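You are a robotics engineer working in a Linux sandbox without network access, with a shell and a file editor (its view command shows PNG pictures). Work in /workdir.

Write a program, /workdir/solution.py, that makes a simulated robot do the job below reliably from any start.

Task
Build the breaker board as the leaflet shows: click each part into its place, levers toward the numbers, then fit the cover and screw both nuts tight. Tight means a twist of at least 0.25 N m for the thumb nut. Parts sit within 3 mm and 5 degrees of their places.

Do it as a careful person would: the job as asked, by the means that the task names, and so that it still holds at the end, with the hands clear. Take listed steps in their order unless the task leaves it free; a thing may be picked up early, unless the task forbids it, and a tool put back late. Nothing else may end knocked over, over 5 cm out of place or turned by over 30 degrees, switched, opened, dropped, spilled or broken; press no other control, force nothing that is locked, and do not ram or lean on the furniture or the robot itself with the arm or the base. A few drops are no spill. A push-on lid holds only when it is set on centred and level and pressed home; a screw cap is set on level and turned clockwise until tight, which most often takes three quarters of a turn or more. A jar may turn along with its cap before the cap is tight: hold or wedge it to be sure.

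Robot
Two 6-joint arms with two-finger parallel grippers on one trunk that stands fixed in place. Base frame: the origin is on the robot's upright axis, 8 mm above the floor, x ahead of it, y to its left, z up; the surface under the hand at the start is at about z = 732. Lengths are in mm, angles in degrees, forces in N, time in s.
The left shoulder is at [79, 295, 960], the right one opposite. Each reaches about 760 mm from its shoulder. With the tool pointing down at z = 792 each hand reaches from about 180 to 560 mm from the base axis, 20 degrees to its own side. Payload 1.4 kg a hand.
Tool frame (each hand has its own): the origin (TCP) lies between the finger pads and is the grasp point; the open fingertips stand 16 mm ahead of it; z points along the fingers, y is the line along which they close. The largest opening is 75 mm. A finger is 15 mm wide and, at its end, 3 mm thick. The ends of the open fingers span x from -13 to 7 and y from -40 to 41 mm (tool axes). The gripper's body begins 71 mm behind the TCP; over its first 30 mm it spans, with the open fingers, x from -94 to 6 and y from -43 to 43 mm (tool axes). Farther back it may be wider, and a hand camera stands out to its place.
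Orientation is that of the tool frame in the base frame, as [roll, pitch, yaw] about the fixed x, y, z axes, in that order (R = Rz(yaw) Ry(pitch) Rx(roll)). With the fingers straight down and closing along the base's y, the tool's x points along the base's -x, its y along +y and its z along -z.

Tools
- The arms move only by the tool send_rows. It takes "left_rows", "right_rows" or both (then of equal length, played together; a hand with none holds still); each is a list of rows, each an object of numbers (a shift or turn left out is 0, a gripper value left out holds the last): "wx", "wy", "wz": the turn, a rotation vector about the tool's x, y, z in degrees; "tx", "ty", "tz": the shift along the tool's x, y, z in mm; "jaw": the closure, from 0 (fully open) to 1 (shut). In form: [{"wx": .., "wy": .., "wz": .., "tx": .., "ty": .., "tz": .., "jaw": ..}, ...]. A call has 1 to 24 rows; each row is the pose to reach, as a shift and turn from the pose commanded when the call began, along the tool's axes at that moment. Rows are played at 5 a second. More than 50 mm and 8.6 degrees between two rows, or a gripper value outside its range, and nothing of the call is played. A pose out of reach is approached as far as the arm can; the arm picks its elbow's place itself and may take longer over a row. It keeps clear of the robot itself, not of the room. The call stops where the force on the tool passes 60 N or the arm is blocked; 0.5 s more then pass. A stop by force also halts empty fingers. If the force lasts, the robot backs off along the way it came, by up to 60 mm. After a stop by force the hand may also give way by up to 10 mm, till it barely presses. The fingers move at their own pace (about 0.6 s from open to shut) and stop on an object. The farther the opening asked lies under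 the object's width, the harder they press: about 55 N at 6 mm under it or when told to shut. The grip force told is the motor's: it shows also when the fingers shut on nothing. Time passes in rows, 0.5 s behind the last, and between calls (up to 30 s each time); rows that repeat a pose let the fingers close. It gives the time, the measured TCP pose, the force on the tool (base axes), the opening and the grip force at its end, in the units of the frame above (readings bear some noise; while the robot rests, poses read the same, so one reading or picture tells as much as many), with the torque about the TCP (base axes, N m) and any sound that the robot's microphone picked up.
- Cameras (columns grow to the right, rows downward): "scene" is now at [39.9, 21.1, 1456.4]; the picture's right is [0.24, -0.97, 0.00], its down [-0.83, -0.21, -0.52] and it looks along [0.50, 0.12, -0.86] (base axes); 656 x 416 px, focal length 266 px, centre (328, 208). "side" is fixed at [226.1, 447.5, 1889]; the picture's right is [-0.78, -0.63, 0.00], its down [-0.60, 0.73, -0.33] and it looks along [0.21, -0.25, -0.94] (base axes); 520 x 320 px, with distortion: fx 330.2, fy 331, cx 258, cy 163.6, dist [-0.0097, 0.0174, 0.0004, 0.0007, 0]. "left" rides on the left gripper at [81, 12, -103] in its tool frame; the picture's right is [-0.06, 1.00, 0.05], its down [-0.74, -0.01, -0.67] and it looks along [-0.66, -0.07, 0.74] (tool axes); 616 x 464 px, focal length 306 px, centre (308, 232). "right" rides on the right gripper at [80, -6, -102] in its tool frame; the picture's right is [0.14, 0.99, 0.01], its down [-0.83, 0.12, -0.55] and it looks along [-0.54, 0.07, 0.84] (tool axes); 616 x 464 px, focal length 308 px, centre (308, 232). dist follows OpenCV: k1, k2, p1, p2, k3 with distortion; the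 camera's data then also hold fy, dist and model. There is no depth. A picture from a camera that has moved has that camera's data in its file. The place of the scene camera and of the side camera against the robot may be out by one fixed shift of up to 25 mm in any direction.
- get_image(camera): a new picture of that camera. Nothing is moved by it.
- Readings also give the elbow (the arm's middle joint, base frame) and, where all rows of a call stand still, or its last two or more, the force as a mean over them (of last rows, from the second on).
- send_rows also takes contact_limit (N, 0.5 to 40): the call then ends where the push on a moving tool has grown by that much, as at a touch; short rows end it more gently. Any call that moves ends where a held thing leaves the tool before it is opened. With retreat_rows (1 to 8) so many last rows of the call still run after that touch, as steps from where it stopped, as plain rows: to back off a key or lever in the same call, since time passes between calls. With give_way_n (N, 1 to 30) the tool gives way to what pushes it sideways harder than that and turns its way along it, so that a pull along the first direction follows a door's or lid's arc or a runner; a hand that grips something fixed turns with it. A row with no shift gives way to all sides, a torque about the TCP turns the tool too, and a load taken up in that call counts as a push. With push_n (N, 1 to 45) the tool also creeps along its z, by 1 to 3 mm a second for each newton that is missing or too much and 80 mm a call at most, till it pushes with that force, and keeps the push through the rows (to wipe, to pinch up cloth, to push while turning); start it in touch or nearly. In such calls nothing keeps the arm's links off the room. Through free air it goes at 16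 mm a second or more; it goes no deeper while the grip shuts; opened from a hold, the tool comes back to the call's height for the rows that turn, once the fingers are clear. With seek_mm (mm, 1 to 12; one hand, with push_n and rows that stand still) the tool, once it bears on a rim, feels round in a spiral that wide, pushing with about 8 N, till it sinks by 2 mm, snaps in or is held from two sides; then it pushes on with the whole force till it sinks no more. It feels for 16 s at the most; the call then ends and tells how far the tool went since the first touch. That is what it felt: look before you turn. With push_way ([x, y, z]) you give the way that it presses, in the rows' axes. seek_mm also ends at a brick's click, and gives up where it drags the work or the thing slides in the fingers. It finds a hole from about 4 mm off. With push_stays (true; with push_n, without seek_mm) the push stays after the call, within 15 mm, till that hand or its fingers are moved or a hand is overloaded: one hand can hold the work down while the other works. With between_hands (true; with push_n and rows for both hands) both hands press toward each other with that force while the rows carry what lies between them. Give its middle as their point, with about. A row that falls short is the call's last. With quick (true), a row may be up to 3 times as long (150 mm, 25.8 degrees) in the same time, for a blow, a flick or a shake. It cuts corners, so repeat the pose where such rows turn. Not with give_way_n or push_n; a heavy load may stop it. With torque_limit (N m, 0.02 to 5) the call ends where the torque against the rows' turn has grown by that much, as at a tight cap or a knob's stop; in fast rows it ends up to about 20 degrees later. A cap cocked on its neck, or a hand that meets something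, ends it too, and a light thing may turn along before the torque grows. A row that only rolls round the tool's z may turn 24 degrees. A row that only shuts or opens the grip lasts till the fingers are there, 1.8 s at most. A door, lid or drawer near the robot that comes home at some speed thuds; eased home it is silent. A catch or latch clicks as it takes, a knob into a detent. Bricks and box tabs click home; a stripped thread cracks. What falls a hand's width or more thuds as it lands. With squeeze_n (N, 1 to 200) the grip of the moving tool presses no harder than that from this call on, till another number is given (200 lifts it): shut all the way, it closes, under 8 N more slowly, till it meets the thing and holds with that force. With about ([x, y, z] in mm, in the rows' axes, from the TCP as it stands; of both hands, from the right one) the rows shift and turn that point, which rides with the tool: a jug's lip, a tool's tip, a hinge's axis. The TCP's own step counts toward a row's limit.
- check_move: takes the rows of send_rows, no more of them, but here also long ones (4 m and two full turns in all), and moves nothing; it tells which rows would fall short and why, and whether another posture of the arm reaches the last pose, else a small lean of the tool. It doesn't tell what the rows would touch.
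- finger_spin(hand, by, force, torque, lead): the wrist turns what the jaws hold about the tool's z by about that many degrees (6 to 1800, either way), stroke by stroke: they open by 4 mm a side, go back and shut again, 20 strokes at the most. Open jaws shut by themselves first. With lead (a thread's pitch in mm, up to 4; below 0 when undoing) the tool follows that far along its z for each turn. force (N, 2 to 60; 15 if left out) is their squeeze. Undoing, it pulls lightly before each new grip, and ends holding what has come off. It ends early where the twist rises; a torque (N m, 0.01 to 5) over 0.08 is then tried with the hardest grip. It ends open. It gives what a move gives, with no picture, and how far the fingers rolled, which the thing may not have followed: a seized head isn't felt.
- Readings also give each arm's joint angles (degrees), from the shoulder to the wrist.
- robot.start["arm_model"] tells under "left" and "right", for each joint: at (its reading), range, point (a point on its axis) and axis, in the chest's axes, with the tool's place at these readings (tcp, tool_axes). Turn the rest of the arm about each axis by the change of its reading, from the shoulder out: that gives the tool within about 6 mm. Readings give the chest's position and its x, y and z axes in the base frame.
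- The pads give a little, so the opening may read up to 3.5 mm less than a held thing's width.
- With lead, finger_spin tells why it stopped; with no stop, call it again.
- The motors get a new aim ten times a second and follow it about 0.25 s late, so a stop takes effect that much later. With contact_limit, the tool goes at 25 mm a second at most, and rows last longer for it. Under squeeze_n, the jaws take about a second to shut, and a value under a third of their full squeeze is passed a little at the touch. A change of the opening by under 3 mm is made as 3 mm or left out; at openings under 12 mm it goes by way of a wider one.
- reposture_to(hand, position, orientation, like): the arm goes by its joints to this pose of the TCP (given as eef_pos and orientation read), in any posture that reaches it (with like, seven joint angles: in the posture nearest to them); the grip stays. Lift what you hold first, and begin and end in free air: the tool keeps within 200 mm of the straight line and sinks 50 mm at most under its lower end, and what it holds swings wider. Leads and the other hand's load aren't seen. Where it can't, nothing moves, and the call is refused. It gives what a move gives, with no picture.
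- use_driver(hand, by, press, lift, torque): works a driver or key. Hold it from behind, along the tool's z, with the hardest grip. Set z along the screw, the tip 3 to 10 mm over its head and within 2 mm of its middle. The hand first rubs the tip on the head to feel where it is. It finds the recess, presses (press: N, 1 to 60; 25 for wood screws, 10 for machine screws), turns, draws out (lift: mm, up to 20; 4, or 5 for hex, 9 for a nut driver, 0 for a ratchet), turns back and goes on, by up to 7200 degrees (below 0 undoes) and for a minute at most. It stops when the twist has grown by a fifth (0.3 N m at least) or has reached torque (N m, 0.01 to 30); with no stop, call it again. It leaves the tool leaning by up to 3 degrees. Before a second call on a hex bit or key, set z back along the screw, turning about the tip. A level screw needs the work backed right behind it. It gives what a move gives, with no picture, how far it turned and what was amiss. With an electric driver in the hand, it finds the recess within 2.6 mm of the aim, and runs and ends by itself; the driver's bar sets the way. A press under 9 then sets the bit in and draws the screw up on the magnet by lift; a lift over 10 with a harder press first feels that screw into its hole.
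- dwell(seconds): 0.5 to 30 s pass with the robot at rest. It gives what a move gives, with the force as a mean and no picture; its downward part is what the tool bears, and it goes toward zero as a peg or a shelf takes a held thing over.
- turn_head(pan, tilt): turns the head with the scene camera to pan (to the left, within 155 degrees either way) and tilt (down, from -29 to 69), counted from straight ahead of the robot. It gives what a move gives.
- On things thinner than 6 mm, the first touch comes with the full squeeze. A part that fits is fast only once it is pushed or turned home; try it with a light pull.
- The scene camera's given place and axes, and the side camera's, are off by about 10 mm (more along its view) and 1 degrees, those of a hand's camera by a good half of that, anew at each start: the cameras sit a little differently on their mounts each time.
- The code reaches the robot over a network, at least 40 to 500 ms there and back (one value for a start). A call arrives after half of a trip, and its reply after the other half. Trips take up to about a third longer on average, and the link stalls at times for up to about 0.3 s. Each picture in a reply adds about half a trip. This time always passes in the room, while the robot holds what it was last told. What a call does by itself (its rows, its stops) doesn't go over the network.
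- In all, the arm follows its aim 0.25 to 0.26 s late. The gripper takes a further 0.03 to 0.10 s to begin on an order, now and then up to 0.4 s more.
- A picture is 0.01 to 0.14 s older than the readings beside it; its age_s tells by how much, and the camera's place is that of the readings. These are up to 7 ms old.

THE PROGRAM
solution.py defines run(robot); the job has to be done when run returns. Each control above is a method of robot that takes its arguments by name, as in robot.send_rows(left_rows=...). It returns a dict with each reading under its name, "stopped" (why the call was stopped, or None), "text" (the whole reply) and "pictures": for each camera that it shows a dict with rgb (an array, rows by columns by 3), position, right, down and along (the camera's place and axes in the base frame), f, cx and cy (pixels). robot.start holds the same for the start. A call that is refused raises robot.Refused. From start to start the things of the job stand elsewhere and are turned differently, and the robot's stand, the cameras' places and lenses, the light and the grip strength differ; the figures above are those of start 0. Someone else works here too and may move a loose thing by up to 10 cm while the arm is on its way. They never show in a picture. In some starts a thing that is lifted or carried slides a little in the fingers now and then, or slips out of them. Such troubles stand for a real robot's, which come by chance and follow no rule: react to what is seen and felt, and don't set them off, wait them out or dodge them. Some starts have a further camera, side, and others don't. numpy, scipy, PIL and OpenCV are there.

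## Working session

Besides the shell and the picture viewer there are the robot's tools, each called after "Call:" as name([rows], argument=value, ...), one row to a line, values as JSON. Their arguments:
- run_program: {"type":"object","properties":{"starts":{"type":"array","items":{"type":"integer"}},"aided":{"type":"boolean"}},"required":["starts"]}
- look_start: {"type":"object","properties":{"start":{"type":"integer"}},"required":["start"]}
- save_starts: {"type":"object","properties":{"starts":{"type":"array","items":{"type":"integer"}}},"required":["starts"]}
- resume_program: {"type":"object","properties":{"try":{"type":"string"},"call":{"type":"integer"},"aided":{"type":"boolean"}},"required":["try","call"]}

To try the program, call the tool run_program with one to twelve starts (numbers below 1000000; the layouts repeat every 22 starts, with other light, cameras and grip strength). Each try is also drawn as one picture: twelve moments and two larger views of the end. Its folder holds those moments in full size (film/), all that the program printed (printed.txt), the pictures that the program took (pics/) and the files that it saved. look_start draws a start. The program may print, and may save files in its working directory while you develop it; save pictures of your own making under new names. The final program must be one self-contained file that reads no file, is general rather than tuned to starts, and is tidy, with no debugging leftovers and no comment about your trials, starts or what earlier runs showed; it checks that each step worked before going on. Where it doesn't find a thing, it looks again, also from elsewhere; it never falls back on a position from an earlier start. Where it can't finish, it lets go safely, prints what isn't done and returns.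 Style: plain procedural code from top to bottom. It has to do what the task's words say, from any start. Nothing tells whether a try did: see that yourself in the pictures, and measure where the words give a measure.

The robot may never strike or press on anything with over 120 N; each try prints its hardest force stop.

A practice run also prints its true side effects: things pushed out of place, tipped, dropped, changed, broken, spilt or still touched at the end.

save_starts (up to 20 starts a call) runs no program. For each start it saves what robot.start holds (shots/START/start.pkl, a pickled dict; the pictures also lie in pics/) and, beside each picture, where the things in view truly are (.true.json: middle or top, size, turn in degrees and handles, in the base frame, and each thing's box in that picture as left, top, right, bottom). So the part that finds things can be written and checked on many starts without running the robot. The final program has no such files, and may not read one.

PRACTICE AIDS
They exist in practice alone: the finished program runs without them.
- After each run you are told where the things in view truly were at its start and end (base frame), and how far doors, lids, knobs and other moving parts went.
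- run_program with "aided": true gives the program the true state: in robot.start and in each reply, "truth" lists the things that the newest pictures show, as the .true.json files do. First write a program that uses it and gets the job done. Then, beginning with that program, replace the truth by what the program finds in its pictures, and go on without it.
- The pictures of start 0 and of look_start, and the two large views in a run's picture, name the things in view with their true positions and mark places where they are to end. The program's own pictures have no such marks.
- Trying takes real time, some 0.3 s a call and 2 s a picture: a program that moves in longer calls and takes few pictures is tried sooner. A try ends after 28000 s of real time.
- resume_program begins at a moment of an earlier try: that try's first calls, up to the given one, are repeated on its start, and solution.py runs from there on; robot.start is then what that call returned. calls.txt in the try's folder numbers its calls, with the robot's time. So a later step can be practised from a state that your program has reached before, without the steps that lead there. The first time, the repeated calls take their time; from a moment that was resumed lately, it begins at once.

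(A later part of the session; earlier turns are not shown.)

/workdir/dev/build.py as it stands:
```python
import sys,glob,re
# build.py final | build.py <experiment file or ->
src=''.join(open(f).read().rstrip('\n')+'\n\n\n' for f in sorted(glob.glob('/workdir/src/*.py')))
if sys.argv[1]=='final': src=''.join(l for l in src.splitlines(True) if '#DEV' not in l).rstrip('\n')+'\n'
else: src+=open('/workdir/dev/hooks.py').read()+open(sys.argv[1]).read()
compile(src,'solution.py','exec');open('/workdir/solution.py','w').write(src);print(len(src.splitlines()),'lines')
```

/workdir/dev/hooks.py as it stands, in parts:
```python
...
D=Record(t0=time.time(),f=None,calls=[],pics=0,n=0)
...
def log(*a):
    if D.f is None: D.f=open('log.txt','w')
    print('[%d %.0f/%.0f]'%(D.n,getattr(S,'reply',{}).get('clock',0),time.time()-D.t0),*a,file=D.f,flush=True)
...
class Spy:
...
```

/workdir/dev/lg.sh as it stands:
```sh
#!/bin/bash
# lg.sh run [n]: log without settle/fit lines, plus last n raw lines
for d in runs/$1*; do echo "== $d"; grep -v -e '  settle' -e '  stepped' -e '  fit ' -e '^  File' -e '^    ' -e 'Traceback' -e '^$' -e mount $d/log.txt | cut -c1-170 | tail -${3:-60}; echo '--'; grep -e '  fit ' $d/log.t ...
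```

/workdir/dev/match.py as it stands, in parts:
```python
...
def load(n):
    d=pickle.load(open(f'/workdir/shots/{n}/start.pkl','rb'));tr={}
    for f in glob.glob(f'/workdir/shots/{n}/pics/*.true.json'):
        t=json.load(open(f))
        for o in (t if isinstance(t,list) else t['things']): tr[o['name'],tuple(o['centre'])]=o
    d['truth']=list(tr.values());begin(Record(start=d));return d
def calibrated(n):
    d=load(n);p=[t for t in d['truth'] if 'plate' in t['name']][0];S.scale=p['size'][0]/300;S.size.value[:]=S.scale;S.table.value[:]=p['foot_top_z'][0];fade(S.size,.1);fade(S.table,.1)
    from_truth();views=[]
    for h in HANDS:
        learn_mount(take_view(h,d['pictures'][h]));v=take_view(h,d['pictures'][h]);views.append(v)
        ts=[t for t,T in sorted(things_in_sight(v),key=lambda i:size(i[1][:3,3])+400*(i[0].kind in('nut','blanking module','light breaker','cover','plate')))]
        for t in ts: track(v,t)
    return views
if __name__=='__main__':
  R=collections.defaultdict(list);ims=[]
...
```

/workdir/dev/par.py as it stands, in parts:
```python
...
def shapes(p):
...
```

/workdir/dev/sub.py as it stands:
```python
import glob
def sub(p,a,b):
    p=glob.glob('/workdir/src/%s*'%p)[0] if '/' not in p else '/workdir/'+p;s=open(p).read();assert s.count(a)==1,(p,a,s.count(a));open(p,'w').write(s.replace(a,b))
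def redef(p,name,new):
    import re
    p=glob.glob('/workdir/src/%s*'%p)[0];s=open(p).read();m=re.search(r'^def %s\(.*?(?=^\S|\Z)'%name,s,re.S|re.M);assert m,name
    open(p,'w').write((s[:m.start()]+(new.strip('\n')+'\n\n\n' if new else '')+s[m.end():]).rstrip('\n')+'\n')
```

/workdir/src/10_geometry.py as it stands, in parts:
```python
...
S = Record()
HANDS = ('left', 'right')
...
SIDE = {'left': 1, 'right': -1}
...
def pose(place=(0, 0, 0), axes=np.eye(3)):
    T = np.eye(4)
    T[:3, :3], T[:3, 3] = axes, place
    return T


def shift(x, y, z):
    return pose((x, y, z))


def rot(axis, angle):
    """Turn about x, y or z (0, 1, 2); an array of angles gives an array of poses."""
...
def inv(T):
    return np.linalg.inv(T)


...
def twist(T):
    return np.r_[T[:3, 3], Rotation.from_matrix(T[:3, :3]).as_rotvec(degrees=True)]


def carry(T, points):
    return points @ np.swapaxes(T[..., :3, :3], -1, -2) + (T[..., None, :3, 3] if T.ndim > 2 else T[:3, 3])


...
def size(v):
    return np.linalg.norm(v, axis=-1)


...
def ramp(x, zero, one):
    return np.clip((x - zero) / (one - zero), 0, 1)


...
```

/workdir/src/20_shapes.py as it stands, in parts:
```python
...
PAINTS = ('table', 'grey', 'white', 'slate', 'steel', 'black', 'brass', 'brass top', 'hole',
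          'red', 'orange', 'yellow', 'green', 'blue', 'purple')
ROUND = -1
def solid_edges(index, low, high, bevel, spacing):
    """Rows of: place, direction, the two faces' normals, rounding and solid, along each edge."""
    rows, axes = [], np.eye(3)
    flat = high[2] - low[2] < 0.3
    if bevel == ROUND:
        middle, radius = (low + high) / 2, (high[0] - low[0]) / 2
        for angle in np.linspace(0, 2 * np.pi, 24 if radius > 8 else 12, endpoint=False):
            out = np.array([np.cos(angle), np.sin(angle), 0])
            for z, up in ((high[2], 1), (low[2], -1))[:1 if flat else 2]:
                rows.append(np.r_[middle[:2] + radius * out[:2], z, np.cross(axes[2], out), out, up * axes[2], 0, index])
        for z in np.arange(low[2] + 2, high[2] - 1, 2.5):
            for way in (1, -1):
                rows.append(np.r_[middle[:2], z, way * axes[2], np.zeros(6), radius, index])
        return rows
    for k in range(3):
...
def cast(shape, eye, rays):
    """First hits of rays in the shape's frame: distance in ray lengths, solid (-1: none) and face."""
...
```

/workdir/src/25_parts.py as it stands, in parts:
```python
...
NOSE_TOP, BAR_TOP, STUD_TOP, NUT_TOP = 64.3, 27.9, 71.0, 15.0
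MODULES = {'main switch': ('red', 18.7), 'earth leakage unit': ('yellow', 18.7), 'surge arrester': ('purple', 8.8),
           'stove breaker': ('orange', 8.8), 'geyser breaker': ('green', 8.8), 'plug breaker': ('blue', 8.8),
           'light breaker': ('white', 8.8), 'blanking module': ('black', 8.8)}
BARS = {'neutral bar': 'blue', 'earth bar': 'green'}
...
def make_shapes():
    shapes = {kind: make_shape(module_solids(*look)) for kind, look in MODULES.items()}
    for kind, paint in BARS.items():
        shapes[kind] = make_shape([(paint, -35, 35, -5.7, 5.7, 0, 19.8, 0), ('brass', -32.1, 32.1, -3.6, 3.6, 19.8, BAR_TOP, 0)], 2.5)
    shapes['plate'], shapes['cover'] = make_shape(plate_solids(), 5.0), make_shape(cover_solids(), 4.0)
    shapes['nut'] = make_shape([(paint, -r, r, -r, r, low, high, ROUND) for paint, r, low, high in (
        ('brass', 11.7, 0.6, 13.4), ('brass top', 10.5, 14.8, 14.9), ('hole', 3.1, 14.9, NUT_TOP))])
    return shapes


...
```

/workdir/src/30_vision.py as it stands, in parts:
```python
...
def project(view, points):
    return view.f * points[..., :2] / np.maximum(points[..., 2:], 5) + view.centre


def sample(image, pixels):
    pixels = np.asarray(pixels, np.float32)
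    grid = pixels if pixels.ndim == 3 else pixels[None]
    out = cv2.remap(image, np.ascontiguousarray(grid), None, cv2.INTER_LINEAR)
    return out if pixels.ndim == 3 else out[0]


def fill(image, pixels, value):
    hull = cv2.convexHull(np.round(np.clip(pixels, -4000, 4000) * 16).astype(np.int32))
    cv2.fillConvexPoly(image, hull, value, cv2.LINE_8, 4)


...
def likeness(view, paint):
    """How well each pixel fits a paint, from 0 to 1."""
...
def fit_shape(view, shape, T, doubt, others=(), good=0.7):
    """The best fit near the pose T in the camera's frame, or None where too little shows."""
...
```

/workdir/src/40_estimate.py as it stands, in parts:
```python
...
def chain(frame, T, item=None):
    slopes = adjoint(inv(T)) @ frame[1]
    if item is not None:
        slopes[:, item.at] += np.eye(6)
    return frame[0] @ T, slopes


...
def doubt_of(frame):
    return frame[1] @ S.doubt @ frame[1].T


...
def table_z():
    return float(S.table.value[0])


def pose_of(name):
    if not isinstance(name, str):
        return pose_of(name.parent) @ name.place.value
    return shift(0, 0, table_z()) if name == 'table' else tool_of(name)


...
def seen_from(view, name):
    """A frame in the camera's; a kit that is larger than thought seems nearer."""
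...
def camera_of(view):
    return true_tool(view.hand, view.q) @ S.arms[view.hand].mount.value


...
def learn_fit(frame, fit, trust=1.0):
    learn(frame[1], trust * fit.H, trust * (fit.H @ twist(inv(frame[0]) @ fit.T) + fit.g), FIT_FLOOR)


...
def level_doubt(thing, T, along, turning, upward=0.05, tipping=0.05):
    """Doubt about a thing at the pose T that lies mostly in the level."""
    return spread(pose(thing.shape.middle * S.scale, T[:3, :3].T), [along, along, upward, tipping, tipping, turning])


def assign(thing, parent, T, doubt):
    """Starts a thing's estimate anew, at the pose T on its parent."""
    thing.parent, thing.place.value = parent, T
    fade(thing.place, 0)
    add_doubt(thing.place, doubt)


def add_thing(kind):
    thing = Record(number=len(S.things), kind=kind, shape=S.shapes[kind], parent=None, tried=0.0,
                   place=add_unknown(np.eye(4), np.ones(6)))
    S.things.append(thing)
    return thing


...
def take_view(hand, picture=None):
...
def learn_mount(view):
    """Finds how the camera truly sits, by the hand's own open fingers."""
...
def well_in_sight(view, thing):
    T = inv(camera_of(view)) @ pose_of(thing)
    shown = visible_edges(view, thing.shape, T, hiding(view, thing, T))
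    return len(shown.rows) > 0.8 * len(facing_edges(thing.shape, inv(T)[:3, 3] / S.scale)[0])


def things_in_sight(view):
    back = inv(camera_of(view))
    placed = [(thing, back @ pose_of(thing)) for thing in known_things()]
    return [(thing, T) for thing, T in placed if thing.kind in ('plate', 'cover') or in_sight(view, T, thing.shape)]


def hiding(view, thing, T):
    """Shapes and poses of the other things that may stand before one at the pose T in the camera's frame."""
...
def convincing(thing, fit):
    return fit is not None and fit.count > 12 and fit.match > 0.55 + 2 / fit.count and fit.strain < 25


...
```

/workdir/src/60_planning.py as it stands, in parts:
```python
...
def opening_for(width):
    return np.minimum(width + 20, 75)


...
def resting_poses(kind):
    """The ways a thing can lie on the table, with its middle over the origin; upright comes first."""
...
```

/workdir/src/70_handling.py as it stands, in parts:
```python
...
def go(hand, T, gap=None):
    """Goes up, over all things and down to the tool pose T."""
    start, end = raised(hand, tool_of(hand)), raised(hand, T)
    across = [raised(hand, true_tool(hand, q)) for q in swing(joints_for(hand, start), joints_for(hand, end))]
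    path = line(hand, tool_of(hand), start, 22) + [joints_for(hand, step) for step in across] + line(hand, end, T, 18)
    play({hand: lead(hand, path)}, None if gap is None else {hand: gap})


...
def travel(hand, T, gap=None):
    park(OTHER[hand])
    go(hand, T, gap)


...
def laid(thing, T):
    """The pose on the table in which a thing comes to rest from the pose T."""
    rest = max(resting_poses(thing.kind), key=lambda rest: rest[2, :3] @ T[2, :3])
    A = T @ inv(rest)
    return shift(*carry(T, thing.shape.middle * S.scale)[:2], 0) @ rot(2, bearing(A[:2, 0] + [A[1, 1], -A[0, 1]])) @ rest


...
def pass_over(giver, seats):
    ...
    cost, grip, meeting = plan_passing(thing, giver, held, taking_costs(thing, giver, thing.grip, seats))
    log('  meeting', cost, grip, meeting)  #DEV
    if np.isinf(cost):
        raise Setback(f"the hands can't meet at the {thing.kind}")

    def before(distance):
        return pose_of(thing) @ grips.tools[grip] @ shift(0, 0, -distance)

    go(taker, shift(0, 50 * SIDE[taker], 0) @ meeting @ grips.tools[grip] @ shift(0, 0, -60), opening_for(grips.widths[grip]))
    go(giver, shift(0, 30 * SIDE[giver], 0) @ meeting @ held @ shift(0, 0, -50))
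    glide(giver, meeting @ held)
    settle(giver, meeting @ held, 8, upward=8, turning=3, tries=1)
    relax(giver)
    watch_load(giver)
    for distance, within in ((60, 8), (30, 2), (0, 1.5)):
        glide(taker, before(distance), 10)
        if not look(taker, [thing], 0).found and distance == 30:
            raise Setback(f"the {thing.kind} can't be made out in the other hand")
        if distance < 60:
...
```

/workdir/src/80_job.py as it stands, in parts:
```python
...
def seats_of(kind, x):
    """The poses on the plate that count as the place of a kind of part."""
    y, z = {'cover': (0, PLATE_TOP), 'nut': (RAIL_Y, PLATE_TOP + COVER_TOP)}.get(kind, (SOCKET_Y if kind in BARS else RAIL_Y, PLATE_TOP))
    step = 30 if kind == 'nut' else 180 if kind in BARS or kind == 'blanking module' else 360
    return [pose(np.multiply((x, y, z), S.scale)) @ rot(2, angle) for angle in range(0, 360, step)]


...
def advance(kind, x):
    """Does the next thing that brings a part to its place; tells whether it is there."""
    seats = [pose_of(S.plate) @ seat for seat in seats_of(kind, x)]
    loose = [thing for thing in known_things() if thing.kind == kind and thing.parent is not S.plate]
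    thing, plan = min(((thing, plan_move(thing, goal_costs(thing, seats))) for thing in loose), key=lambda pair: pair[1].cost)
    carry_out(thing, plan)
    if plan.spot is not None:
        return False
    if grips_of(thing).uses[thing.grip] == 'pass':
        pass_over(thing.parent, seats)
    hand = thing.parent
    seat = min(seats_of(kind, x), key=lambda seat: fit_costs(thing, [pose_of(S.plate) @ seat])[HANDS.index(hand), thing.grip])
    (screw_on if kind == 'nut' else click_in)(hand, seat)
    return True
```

View /workdir/v/a.png

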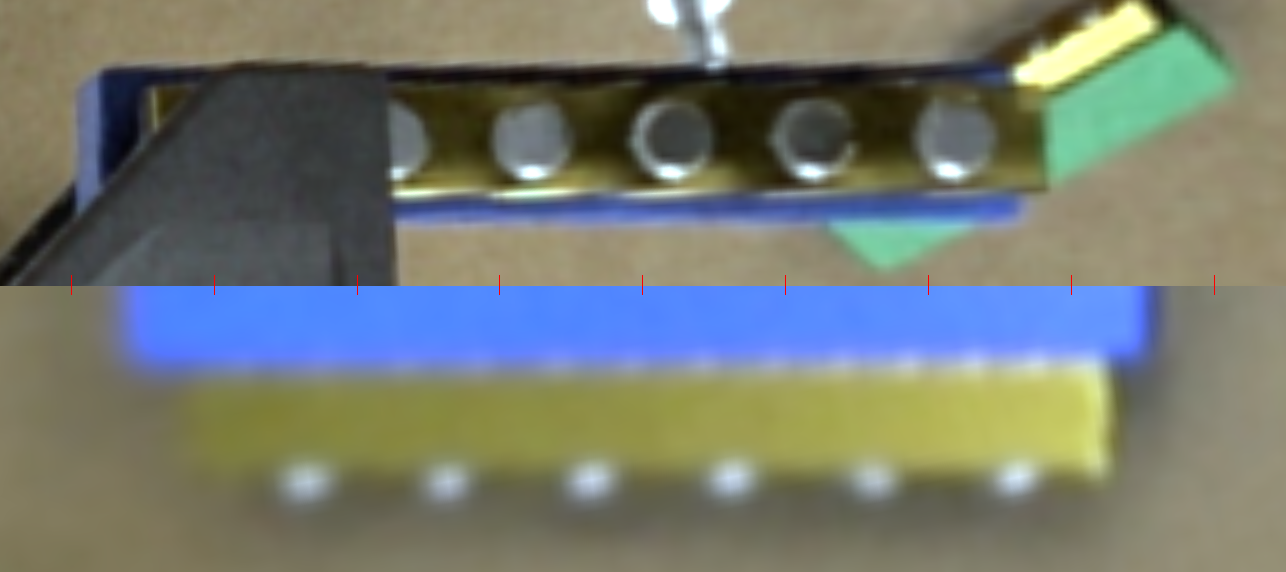

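```bash
cd /workdir && python3 - <<'EOF'
exec(open('dev/sub.py').read())
sub('25',"('brass', 11.7, 0.6, 13.4), ('brass top', 10.5, 14.8, 14.9), ('hole', 3.1, 14.9, NUT_TOP)","('brass', 13.2, 0.4, 13.4), ('brass top', 11.6, 14.8, 14.9), ('hole', 3.3, 14.9, NUT_TOP)")
sub('25',"""('brass', -32.1, 32.1, -3.6, 3.6, 19.8, BAR_TOP, 0)], 2.5)""","""('brass', -32.1, 32.1, -3.6, 3.6, 19.8, BAR_TOP, 0)]
                                  + [('steel', x - 2.6, x + 2.6, -2.6, 2.6, 28.5, 28.6, ROUND) for x in range(-25, 26, 10)], 2.5)""")
sub('20',"24 if radius > 8 else 12","24 if radius > 8 else 12 if radius > 3 else 6")
sub('40',"fit.match > 0.55 + 2 / fit.count and fit.strain < 25","fit.match > 0.43 + 2 / fit.count + 0.008 * fit.strain and fit.strain < 30")
sub('80',"""    seats = [pose_of(S.plate) @ seat for seat in seats_of(kind, x)]
""","""    checkpoint(kind, x)  #DEV
    seats = [pose_of(S.plate) @ seat for seat in seats_of(kind, x)]
""")
EOF
cat >> dev/hooks.py <<'EOF'
def checkpoint(*a):
    log('CHECKPOINT',*a);pickle.dump((D.n,D.pics,{k:v for k,v in vars(S).items() if k not in('robot','reply','views')}),open('cp%d.pkl'%D.n,'wb'))
def resume(robot,fn):
    D.n,D.pics,st=pickle.load(open(fn,'rb'));vars(S).update(st);S.robot=Spy(robot);S.shapes=make_shapes();S.grips={}
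    for t in S.things: t.shape=S.shapes[t.kind]
EOF
python3 dev/build.py dev/e4.py
```

```text
1750 lines
```

Call:
run_program(starts=[1,3], aided=true)

```text
start 1: the program ran to its end; ended at 76 s after 53 calls; force stops 0; side effects: none; picture: runs/015_start1/film.png
truly, at the start (base frame, mm): breaker board back plate middle [562.0, 89.0, 766.0], turned -88.0 degrees; breaker board cover middle [529.0, 414.0, 765.0], turned -88.0 degrees; main switch middle [384.0, 523.0, 750.0], turned -8.0 degrees; earth leakage unit middle [586.0, -500.0, 750.0], turned -19.0 degrees; surge arrester middle [408.0, 199.0, 767.0], turned 122.0 degrees; stove circuit breaker middle [621.0, -122.0, 767.0], turned -88.0 degrees; geyser circuit breaker middle [395.0, 393.0, 767.0], turned -108.0 degrees; plug circuit breaker middle [549.0, -179.0, 767.0], turned -66.0 degrees; plug circuit breaker middle [528.0, -409.0, 767.0], turned 125.0 degrees; light circuit breaker middle [529.0, -319.0, 767.0], turned -62.0 degrees; light circuit breaker middle [411.0, -370.0, 767.0], turned -72.0 degrees; blanking module middle [234.0, 434.0, 741.0], turned -169.0 degrees; neutral bar middle [396.0, 311.0, 738.0], turned -93.0 degrees; earth bar middle [411.0, -133.0, 738.0], turned -49.0 degrees; thumb nut middle [414.0, -232.0, 739.0], turned 173.0 degrees; thumb nut middle [413.0, 129.0, 739.0], turned -9.0 degrees
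truly, at the end (base frame, mm): breaker board back plate middle [562.0, 89.0, 766.0], turned -88.0 degrees; breaker board cover middle [529.0, 414.0, 765.0], turned -88.0 degrees; main switch middle [384.0, 523.0, 750.0], turned -8.0 degrees; earth leakage unit middle [586.0, -500.0, 750.0], turned -19.0 degrees; surge arrester middle [278.0, 275.0, 767.0], turned 46.0 degrees; stove circuit breaker middle [621.0, -122.0, 767.0], turned -88.0 degrees; geyser circuit breaker middle [395.0, 393.0, 767.0], turned -108.0 degrees; plug circuit breaker middle [549.0, -179.0, 767.0], turned -66.0 degrees; plug circuit breaker middle [528.0, -409.0, 767.0], turned 125.0 degrees; light circuit breaker middle [529.0, -319.0, 767.0], turned -62.0 degrees; light circuit breaker middle [411.0, -370.0, 767.0], turned -72.0 degrees; blanking module middle [234.0, 434.0, 741.0], turned -169.0 degrees; neutral bar middle [396.0, 311.0, 738.0], turned -93.0 degrees; earth bar middle [411.0, -133.0, 738.0], turned -49.0 degrees; thumb nut middle [414.0, -232.0, 739.0], turned 173.0 degrees; thumb nut middle [431.0, 189.0, 739.0], turned 53.0 degrees

start 3: the program ran to its end; ended at 186 s after 114 calls; force stops 0; side effects: nb neutral is still touched; picture: runs/015_start3/film.png
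truly, at the start (base frame, mm): breaker board back plate middle [514.0, 135.0, 780.0], turned -68.0 degrees; breaker board cover middle [465.0, 485.0, 779.0], turned -94.0 degrees; main switch middle [496.0, -396.0, 764.0], turned 41.0 degrees; earth leakage unit middle [191.0, 490.0, 764.0], turned -83.0 degrees; surge arrester middle [302.0, 327.0, 781.0], turned -100.0 degrees; stove circuit breaker middle [311.0, 366.0, 781.0], turned 88.0 degrees; geyser circuit breaker middle [470.0, -192.0, 781.0], turned -108.0 degrees; plug circuit breaker middle [574.0, -337.0, 781.0], turned 76.0 degrees; plug circuit breaker middle [514.0, -92.0, 781.0], turned 104.0 degrees; light circuit breaker middle [378.0, -318.0, 781.0], turned -133.0 degrees; light circuit breaker middle [569.0, -154.0, 781.0], turned 96.0 degrees; blanking module middle [324.0, 501.0, 754.0], turned 50.0 degrees; neutral bar middle [279.0, 206.0, 751.0], turned -120.0 degrees; earth bar middle [285.0, -170.0, 751.0], turned 148.0 degrees; thumb nut middle [567.0, -217.0, 752.0], turned 8.0 degrees; thumb nut middle [316.0, 37.0, 752.0], turned 81.0 degrees
truly, at the end (base frame, mm): breaker board back plate middle [326.0, 50.0, 780.0], turned -79.0 degrees; breaker board cover middle [465.0, 485.0, 779.0], turned -94.0 degrees; main switch middle [496.0, -396.0, 764.0], turned 41.0 degrees; earth leakage unit middle [191.0, 490.0, 764.0], turned -83.0 degrees; surge arrester middle [302.0, 327.0, 781.0], turned -100.0 degrees; stove circuit breaker middle [311.0, 366.0, 781.0], turned 88.0 degrees; geyser circuit breaker middle [470.0, -192.0, 781.0], turned -108.0 degrees; plug circuit breaker middle [574.0, -337.0, 781.0], turned 76.0 degrees; plug circuit breaker middle [514.0, -92.0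, 781.0], turned 104.0 degrees; light circuit breaker middle [378.0, -318.0, 781.0], turned -133.0 degrees; light circuit breaker middle [569.0, -154.0, 781.0], turned 96.0 degrees; blanking module middle [324.0, 501.0, 754.0], turned 50.0 degrees; neutral bar middle [224.0, 269.0, 855.0], turned -90.0 degrees; earth bar middle [285.0, -170.0, 751.0], turned 148.0 degrees; thumb nut middle [567.0, -217.0, 752.0], turned 8.0 degrees; thumb nut middle [373.0, -233.0, 752.0], turned 78.0 degrees
```

```bash
cd /workdir && dev/lg.sh 015 4 | grep -v -e round -e pinch -e '^ \[' 
```

```text
== runs/015_start1
[14 20/18] DRAG [355.     0.   727.85] 13.7226606931857 ['surge arrester', 'earth bar', 'nut']
[14 20/18] PLAN surge arrester left cost 8.2 spot [276.   276.   727.85] q [-14.  35.  17.  33.   5. -45.]
[29 41/38]   held [ 0.17 -0.02  0.51  0.03 -0.74  0.02]
[41 59/61] PLAN nut left cost 8.3 spot [316.   336.   730.22] q [-27.  44.   7.  31.  -2.  12.]
[53 76/77] CUT left joints allow a turn about the tool's z of: [110.0, -130.0] | stopped in row 7 (left hand): the held thing left the tool; the commanded pose is now the
<run_path>.Setback: a move was cut short
--
[43 62/64]     fit 16 nut OK m0.73 n61 s0.1 [-0.4  0.3 -0.2 -0.  -0.  -0. ]
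[45 65/67]     fit 17 plate OK m0.81 n247 s1.7 [ 0.6 -0.4 -0.5  0.3 -0.3 -0.1]
[45 65/67]     fit 17 nut OK m0.71 n63 s0.8 [ 0.5 -0.6 -0.6  0.1 -0.   0.1]
[47 67/69]     fit 18 nut OK m0.76 n60 s1.1 [ 0.  -0.9 -0.   0.   0.   0. ]
== runs/015_start3
[13 19/17] DRAG [330.    50.   750.42] 12.792613341911704 ['neutral bar', 'nut']
[13 19/17] PLAN nut right cost 8.7 spot [ 376.   -228.    750.42] q [ 53.  42.   6.  28.   7. -28.]
[26 39/35]   held [-0.79  0.05  1.74 -0.11  0.23  0.02]
[37 56/56] PLAN neutral bar left cost 20.4 spot [226.16 280.42 749.66] q [-39.  18.  53.  20.   0.  81.]
[53 86/83]   held [ 0.73 -0.22  0.66 -0.34 -0.25 -0.75]
[98 158/161] CHECKPOINT neutral bar -60.0
[98 158/161] PLAN neutral bar right cost 12.0 spot False q [ 72.  58. -15.  11.  12. -15.]
[113 183/184]   held [ 1.94  0.09  2.08 -0.17 -0.38  0.22]
[113 183/184]   meeting 3.0231518789594 169 [[ -0.71   0.33  -0.62 370.  ]
[114 186/187] CUT left hand out of reach, approached as far as the arm can: row 7 (row 7: the arm would meet the other arm; short by 6.0 mm and 1.0 degrees) | left joints
<run_path>.Setback: a move was cut short
--
[103 170/170]     fit 32 plate OK m0.72 n34 s1.4 [ 0.2  0.4 -1.5 -0.2 -0.1 -0. ]
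[103 170/170]     fit 32 neutral bar OK m0.77 n117 s6.8 [-0.3  1.9  0.8 -0.2  0.1 -0.5]
[105 172/173]     fit 33 neutral bar OK m0.70 n111 s1.8 [ 0.5  0.7 -0.9 -0.   0.  -0.1]
[113 183/184]     fit 34 neutral bar OK m0.70 n58 s1.2 [-2.2  0.9  0.2 -0.4 -0.1 -0.5]
```

```bash
cd /workdir && cat > src/45_finding.py <<'EOF'
# ---------------------------------------------------------------- finding things anew

LARGE = ('plate', 'cover')
PLAIN = [PAINTS.index(name) for name in ('table', 'grey', 'white', 'slate', 'steel', 'black')]


def level_grid(middle, cell, reach):
    steps = np.arange(-reach, reach + 1) * cell
    return middle + np.dstack([*np.meshgrid(steps, steps), np.zeros((len(steps),) * 2)])


def on_level(view, image, points):
    return sample(image, project(view, carry(inv(camera_of(view)), points)))


def unexplained(view, paint):
    """The pixels where this paint can't belong to a known thing."""
    mask = view.free.copy()
    for thing, T in things_in_sight(view):
        if thing.kind not in LARGE or paint in PLAIN:
            for hull in thing.shape.hulls:
                fill(mask, project(view, carry(T, hull * S.scale)), 0)
    return cv2.erode(mask, np.ones((5, 5)))


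def key_solid(kind):
    """The solid by which a kind of thing catches the eye."""
    return 2 if kind == 'nut' else 3 if kind in MODULES and MODULES[kind][0] not in ('white', 'black') else 0


def peaks(worth, apart, least, count):
    worth, found = worth.copy(), []
    while len(found) < count and worth.max() > least:
        row, column = np.unravel_index(worth.argmax(), worth.shape)
        found.append((row, column))
        cv2.circle(worth, (int(column), int(row)), apart, float(least), -1)
    return found


def sight_lines(view, kind):
    """Rays from the camera along which a thing of this kind may be."""
    eye, paint = camera_of(view)[:3, 3], S.shapes[kind].paint[key_solid(kind)]
    cell = 1.3 if kind == 'nut' else 4.0
    points = level_grid(np.r_[eye[:2], table_z() + (NUT_TOP if kind == 'nut' else 30)], cell, int(480 / cell))
    near = (size(points - eye) < (620 if kind in LARGE else 540)) & (np.abs(points[..., :2] - [520, 0]) < [420, 780]).all(2)
    if kind == 'nut':
        light = on_level(view, view.value, points)
        ring = (np.abs(size(level_grid(0, cell, 7)) - 7.2 * S.scale) < 1.3).astype(np.uint8)
        warm = on_level(view, likeness(view, PAINTS.index('brass')) * unexplained(view, paint), points)
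        worth = (cv2.erode(light, ring) - light) / (cv2.dilate(light, ring) + 5) * ramp(cv2.blur(warm, (13, 13)), 0.05, 0.3)
        found = peaks(worth * near, 15, 0.08, 4)
    else:
        worth = on_level(view, likeness(view, paint) * unexplained(view, paint), points)
        width = 12 if kind in LARGE else 3.5 if paint in PLAIN else 2
        worth = cv2.GaussianBlur(worth, (0, 0), width) - 0.8 * cv2.GaussianBlur(worth, (0, 0), 3 * width)
        found = peaks(worth * near, int(3 * width + 6), 0.1, 4 if paint in PLAIN and kind not in LARGE else 3)
    return [points[at] - eye for at in found]


def guesses(view, kind, ray, gains):
    """Poses on the table along a ray, with how well their paints explain the picture, the best first."""
    shape, key, eye, found = S.shapes[kind], key_solid(kind), camera_of(view)[:3, 3], []
    anchor = (shape.low[key] + shape.high[key]) / 2 * S.scale * ([0, 0, 1] if kind in LARGE else 1)
    cell, reach, slack, step = (6.0, 34, 22, 7.5) if kind in LARGE else (3.0, 26, 4 if key else 8, 15)
    for rest in resting_poses(kind):
        key_place = carry(rest, anchor)
        middle = eye + ray * (table_z() + key_place[2] - eye[2]) / ray[2]
        if kind == 'nut':
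            return [(1.0, pose(middle - key_place) @ rest)]
        seen = {paint: on_level(view, gain, level_grid(middle, cell, reach + slack)) for paint, gain in gains.items()}
        rays = level_grid(middle, cell, reach) - eye
        for heading in np.arange(0, 180 if kind in LARGE else 360, step):
            T = pose(middle) @ rot(2, heading) @ pose(-key_place) @ rest
            solid = cast(shape, carry(inv(T), eye) / S.scale, rays.reshape(-1, 3) @ T[:3, :3])[1].reshape(rays.shape[:2])
            rim = cv2.dilate((solid >= 0).astype(np.uint8), np.ones((5, 5))) > 0
            paints = np.where(solid >= 0, shape.paint[solid], rim - 1)
            score = sum(cv2.matchTemplate(seen[paint], (paints == paint).astype(np.float32), cv2.TM_CCORR) for paint in seen)
            _, best, _, at = cv2.minMaxLoc(score)
            found.append((best / np.sqrt(rim.sum()), shift(*(np.array(at) - slack) * cell, 0) @ T))
    kept = []
    for score, T in sorted(found, key=lambda guess: -guess[0]):
        if all(size(twist(inv(T) @ other)[3:]) > 25 for _, other in kept) and len(kept) < 3:
            kept.append((score, T))
    return kept


def paint_score(view, shape, T):
    """How well the paints on a shape's faces agree with the picture, and the part of it that shows."""
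    box = project(view, carry(T, shape.box * S.scale))
    pixels = np.stack(np.meshgrid(*np.linspace(box.min(0), box.max(0), 45).T), -1).reshape(-1, 2)
    solid = cast(shape, inv(T)[:3, 3] / S.scale, np.c_[pixels - view.centre, np.full(len(pixels), view.f)] @ T[:3, :3])[1]
    shown = (solid >= 0) & (sample(view.free, pixels) > 0.99)
    paints, counts = np.unique(shape.paint[solid[shown]], return_counts=True)
    scores = [sample(likeness(view, paint), pixels[shown & (shape.paint[solid] == paint)]).mean() for paint in paints]
    return np.sqrt(counts) @ scores / (np.sqrt(counts).sum() + 1e-9), shown.sum() / max(1, (solid >= 0).sum())


def fit_guess(view, thing, T, leaning):
    """The fit near a guessed pose in the base frame, whichever way round does better, with its worth."""
    fits = []
    level = np.sqrt(np.diag(doubt_of(chain(seen_from(view, 'table'), shift(*T[:2, 3], 0)))))
    upward, tipping = (12, 14) if leaning else (level[2] + 1, level[3:5].max() + 0.5)
    T = inv(camera_of(view)) @ T
    for _ in range(1 if thing.kind in (*BARS, 'nut', 'blanking module') else 2):
        doubt = level_doubt(thing, camera_of(view) @ T, 4 + 0.4 * upward + 6 * (thing.kind in LARGE), 6, upward, tipping)
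        fit = fit_shape(view, thing.shape, T, doubt, hiding(view, thing, T), good=0.85)
        if fit is None or fit.match < 0.3:
            break
        fit.paint, fit.shown = paint_score(view, thing.shape, fit.T)
        fit.worth = fit.match + 0.5 * fit.paint - 4 / fit.count - ramp(fit.shown, 0.5 if thing.kind in LARGE else 0.85, 0)
        fits.append(fit)
        T = fit.T @ rot(2, 180)
    return fits


def discover(view, thing, leaning=False):
    """Searches a picture for a thing whose place isn't known; tells whether it is found."""
    def gain(paint):
        rival = np.maximum(likeness(view, 0), 0.45) if paint else 0.3
        return cv2.blur((likeness(view, paint) - rival) * unexplained(view, paint), (3, 3)) * (1 if paint in PLAIN else 2)

    best = Record(worth=0.0)
    for ray in sight_lines(view, thing.kind):
        for score, T in guesses(view, thing.kind, ray, {paint: gain(paint) for paint in {0, *thing.shape.paint}}):
            if score > 0:
                best = max([best] + fit_guess(view, thing, T, leaning), key=lambda fit: fit.worth)
        if best.worth > 1.15:
            break
    note_guess(view, thing, best)  #DEV
    if best.worth < (0.8 if thing.kind == 'nut' else 0.95):
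        return False
    T = inv(pose_of('table')) @ camera_of(view) @ best.T
    T = T if leaning else laid(thing, T)
    assign(thing, 'table', T, level_doubt(thing, T, 200, 60, *((30, 30) if leaning else ())))
    learn_fit(seen_from(view, thing), best, 0.4)
    return True
EOF
python3 - <<'EOF'
exec(open('dev/sub.py').read())
sub('70',"""    go(taker, shift(0, 50 * SIDE[taker], 0) @ meeting @ grips.tools[grip] @ shift(0, 0, -60), opening_for(grips.widths[grip]))
    go(giver, shift(0, 30 * SIDE[giver], 0) @ meeting @ held @ shift(0, 0, -50))
""","""    travel(giver, shift(0, 90 * SIDE[giver], 0) @ meeting @ held @ shift(0, 0, -30))
    go(taker, shift(0, 50 * SIDE[taker], 0) @ meeting @ grips.tools[grip] @ shift(0, 0, -60), opening_for(grips.widths[grip]))
""")
EOF
cat >> dev/hooks.py <<'EOF'
def note_guess(view,thing,f):
    if f.worth>.5: log('    guess',D.pics,thing.kind,'w%.2f m%.2f p%.2f sh%.2f n%d'%(f.worth,f.match,f.paint,f.shown,f.count))
EOF
cat > dev/det.py <<'EOF'
exec(open('/workdir/dev/match.py').read().split("if __name__")[0])
G=[]
def note_guess(view,thing,f): G.append(f)
ORDER=['main switch','earth leakage unit','stove breaker','surge arrester','geyser breaker','plug breaker','plug breaker','neutral bar','earth bar','plate','cover','blanking module','light breaker','light breaker','nut','nut']
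def tile(v,f,txt,c=None,w=None):
    if c is None: c=(f.edges.pixel.max(0)+f.edges.pixel.min(0))/2;w=np.ptp(f.edges.pixel,axis=0).max()
    w=int(w*1.3);k=150/w
    im=cv2.resize(cv2.getRectSubPix(cv2.convertScaleAbs(v.rgb[...,::-1],alpha=130/v.table[2]),(w,w),tuple(c)),(150,150),interpolation=cv2.INTER_CUBIC if k>1 else cv2.INTER_AREA)
    if hasattr(f,'edges'):
        for p,x in zip(f.edges.pixel,f.weight): cv2.circle(im,tuple(np.int32(((p-c)*k+74.5)*16)),10,(0,255,0) if x>.15 else (255,0,255),-1,16,4)
    for i,l in enumerate(txt.split('|')): cv2.putText(im,l,(2,12+132*i),0,.4,(0,255,255))
    return im
def mont(ims,fn):
    if ims: ims=ims[:50];ims+=[ims[0]*0]*(-len(ims)%10);cv2.imwrite(fn,np.vstack([np.hstack(ims[i:i+10]) for i in range(0,len(ims),10)]))
if __name__=='__main__':
  ims=[];R=collections.defaultdict(list);W=collections.defaultdict(list);t0=time.time()
  for n in range(int(sys.argv[1]),int(sys.argv[2])):
    ref={v.hand:[(t.kind,T,well_in_sight(v,t) or (t.kind in LARGE and paint_score(v,t.shape,T)[1]>.6),project(v,carry(T,t.shape.box*S.scale))) for t,T in things_in_sight(v)] for v in calibrated(n)}
    for h in HANDS:
        d=load(n);learn_mount(take_view(h,d['pictures'][h]));v=take_view(h,d['pictures'][h]);got=set();last={}
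        for k in ORDER:
            t=add_thing(k);ok=discover(v,t);f=last[k]=G[-1]
            if not hasattr(f,'T'): continue
            c=project(v,carry(f.T,t.shape.box*S.scale)).mean(0);good=False
            for i,(kk,T,well,px) in enumerate(ref[h]):
                a=[size(twist(inv(T@rot(2,z))@f.T)[3:]) for z in(0,180)]
                if kk==k and size(px.mean(0)-c)<(40 if k in LARGE else 10) and (k=='nut' or a[0]<12 or (a[1]<12 and k in(*BARS,'blanking module'))):
                    good=True
                    if ok: got.add(i)
            (R if good else W)[k].append(f.worth)
            if ok and not good: ims.append(tile(v,f,'%d%s FALSE %s|w%.2f m%.2f p%.2f'%(n,h[0],k,f.worth,f.match,f.paint)))
        for i,(k,T,well,px) in enumerate(ref[h]):
            if well and size(T[:3,3])<500 and i not in got: f=last[k];ims.append(tile(v,f,'%d%s miss %s|w%.2f m%.2f p%.2f'%(n,h[0],k,f.worth,getattr(f,'match',0),getattr(f,'paint',0)),px.mean(0),np.ptp(px,axis=0).max()))
  for k in dict.fromkeys(ORDER): print(k,len(R[k]),np.sort(R[k])[:5],np.median(R[k]).round(2),'false',np.sort(W[k])[::-1][:4])
  print(time.time()-t0,len(ims));mont(ims,sys.argv[3])
EOF
(python3 dev/det.py 0 6 v/a.png > /tmp/a.txt 2>&1 &  python3 dev/det.py 6 12 v/b.png > /tmp/b.txt 2>&1; wait); cat /tmp/a.txt /tmp/b.txt | grep -v -i -e warn -e return -e 'ret =' ; python3 -c "
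import cv2,numpy as np
cv2.imwrite('v/a.png',np.vstack([cv2.imread('v/a.png'),cv2.imread('v/b.png')]))"
```

```text
main switch 4 [0.56 1.13 1.39 1.43] 1.26 false []
earth leakage unit 4 [1.15 1.17 1.26 1.41] 1.22 false [0.97]
stove breaker 4 [0.89 1.05 1.11 1.14] 1.08 false [0.78]
surge arrester 3 [1.24 1.27 1.34] 1.27 false [0.78]
geyser breaker 4 [1.11 1.18 1.25 1.26] 1.22 false [0.95]
plug breaker 8 [1.04 1.13 1.19 1.2  1.21] 1.2 false [0.94 0.94]
neutral bar 5 [1.02 1.1  1.11 1.2  1.3 ] 1.11 false [0.62]
earth bar 9 [0.68 1.05 1.09 1.1  1.1 ] 1.1 false []
plate 10 [0.71 0.75 0.79 0.97 1.01] 1.04 false []
cover 3 [0.54 0.65 0.89] 0.65 false [1.16 0.79 0.76 0.44]
blanking module 3 [1.16 1.35 1.4 ] 1.35 false [1.07 0.96 0.95 0.93]
light breaker 7 [1.13 1.22 1.25 1.31 1.38] 1.31 false [0.99 0.95 0.87 0.87]
nut 11 [0.92 0.95 1.03 1.03 1.07] 1.1 false [0.6  0.45]
155.40598320960999 11
main switch 3 [0.5  1.35 1.42] 1.35 false [1.34]
earth leakage unit 6 [0.38 1.08 1.13 1.22 1.37] 1.18 false []
stove breaker 4 [0.84 0.93 1.08 1.25] 1.01 false [0.35]
surge arrester 4 [1.2  1.25 1.26 1.27] 1.26 false [0.95]
geyser breaker 4 [1.13 1.25 1.26 1.3 ] 1.26 false [0.52 0.5 ]
plug breaker 8 [1.12 1.12 1.12 1.18 1.22] 1.2 false []
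neutral bar 8 [1.11 1.12 1.16 1.17 1.18] 1.18 false [0.71]
earth bar 7 [0.18 0.97 1.26 1.28 1.28] 1.28 false [0.26]
plate 12 [0.7  1.15 1.3  1.31 1.32] 1.33 false []
cover 3 [0.8  0.97 0.97] 0.97 false [1.26 0.98 0.73 0.54]
blanking module 4 [1.17 1.33 1.33 1.37] 1.33 false [1.36 1.12 0.91 0.79]
light breaker 4 [1.26 1.26 1.32 1.37] 1.29 false [0.95 0.94 0.91 0.77]
nut 14 [0.9  1.04 1.16 1.2  1.24] 1.28 false []
140.08434557914734 9
```

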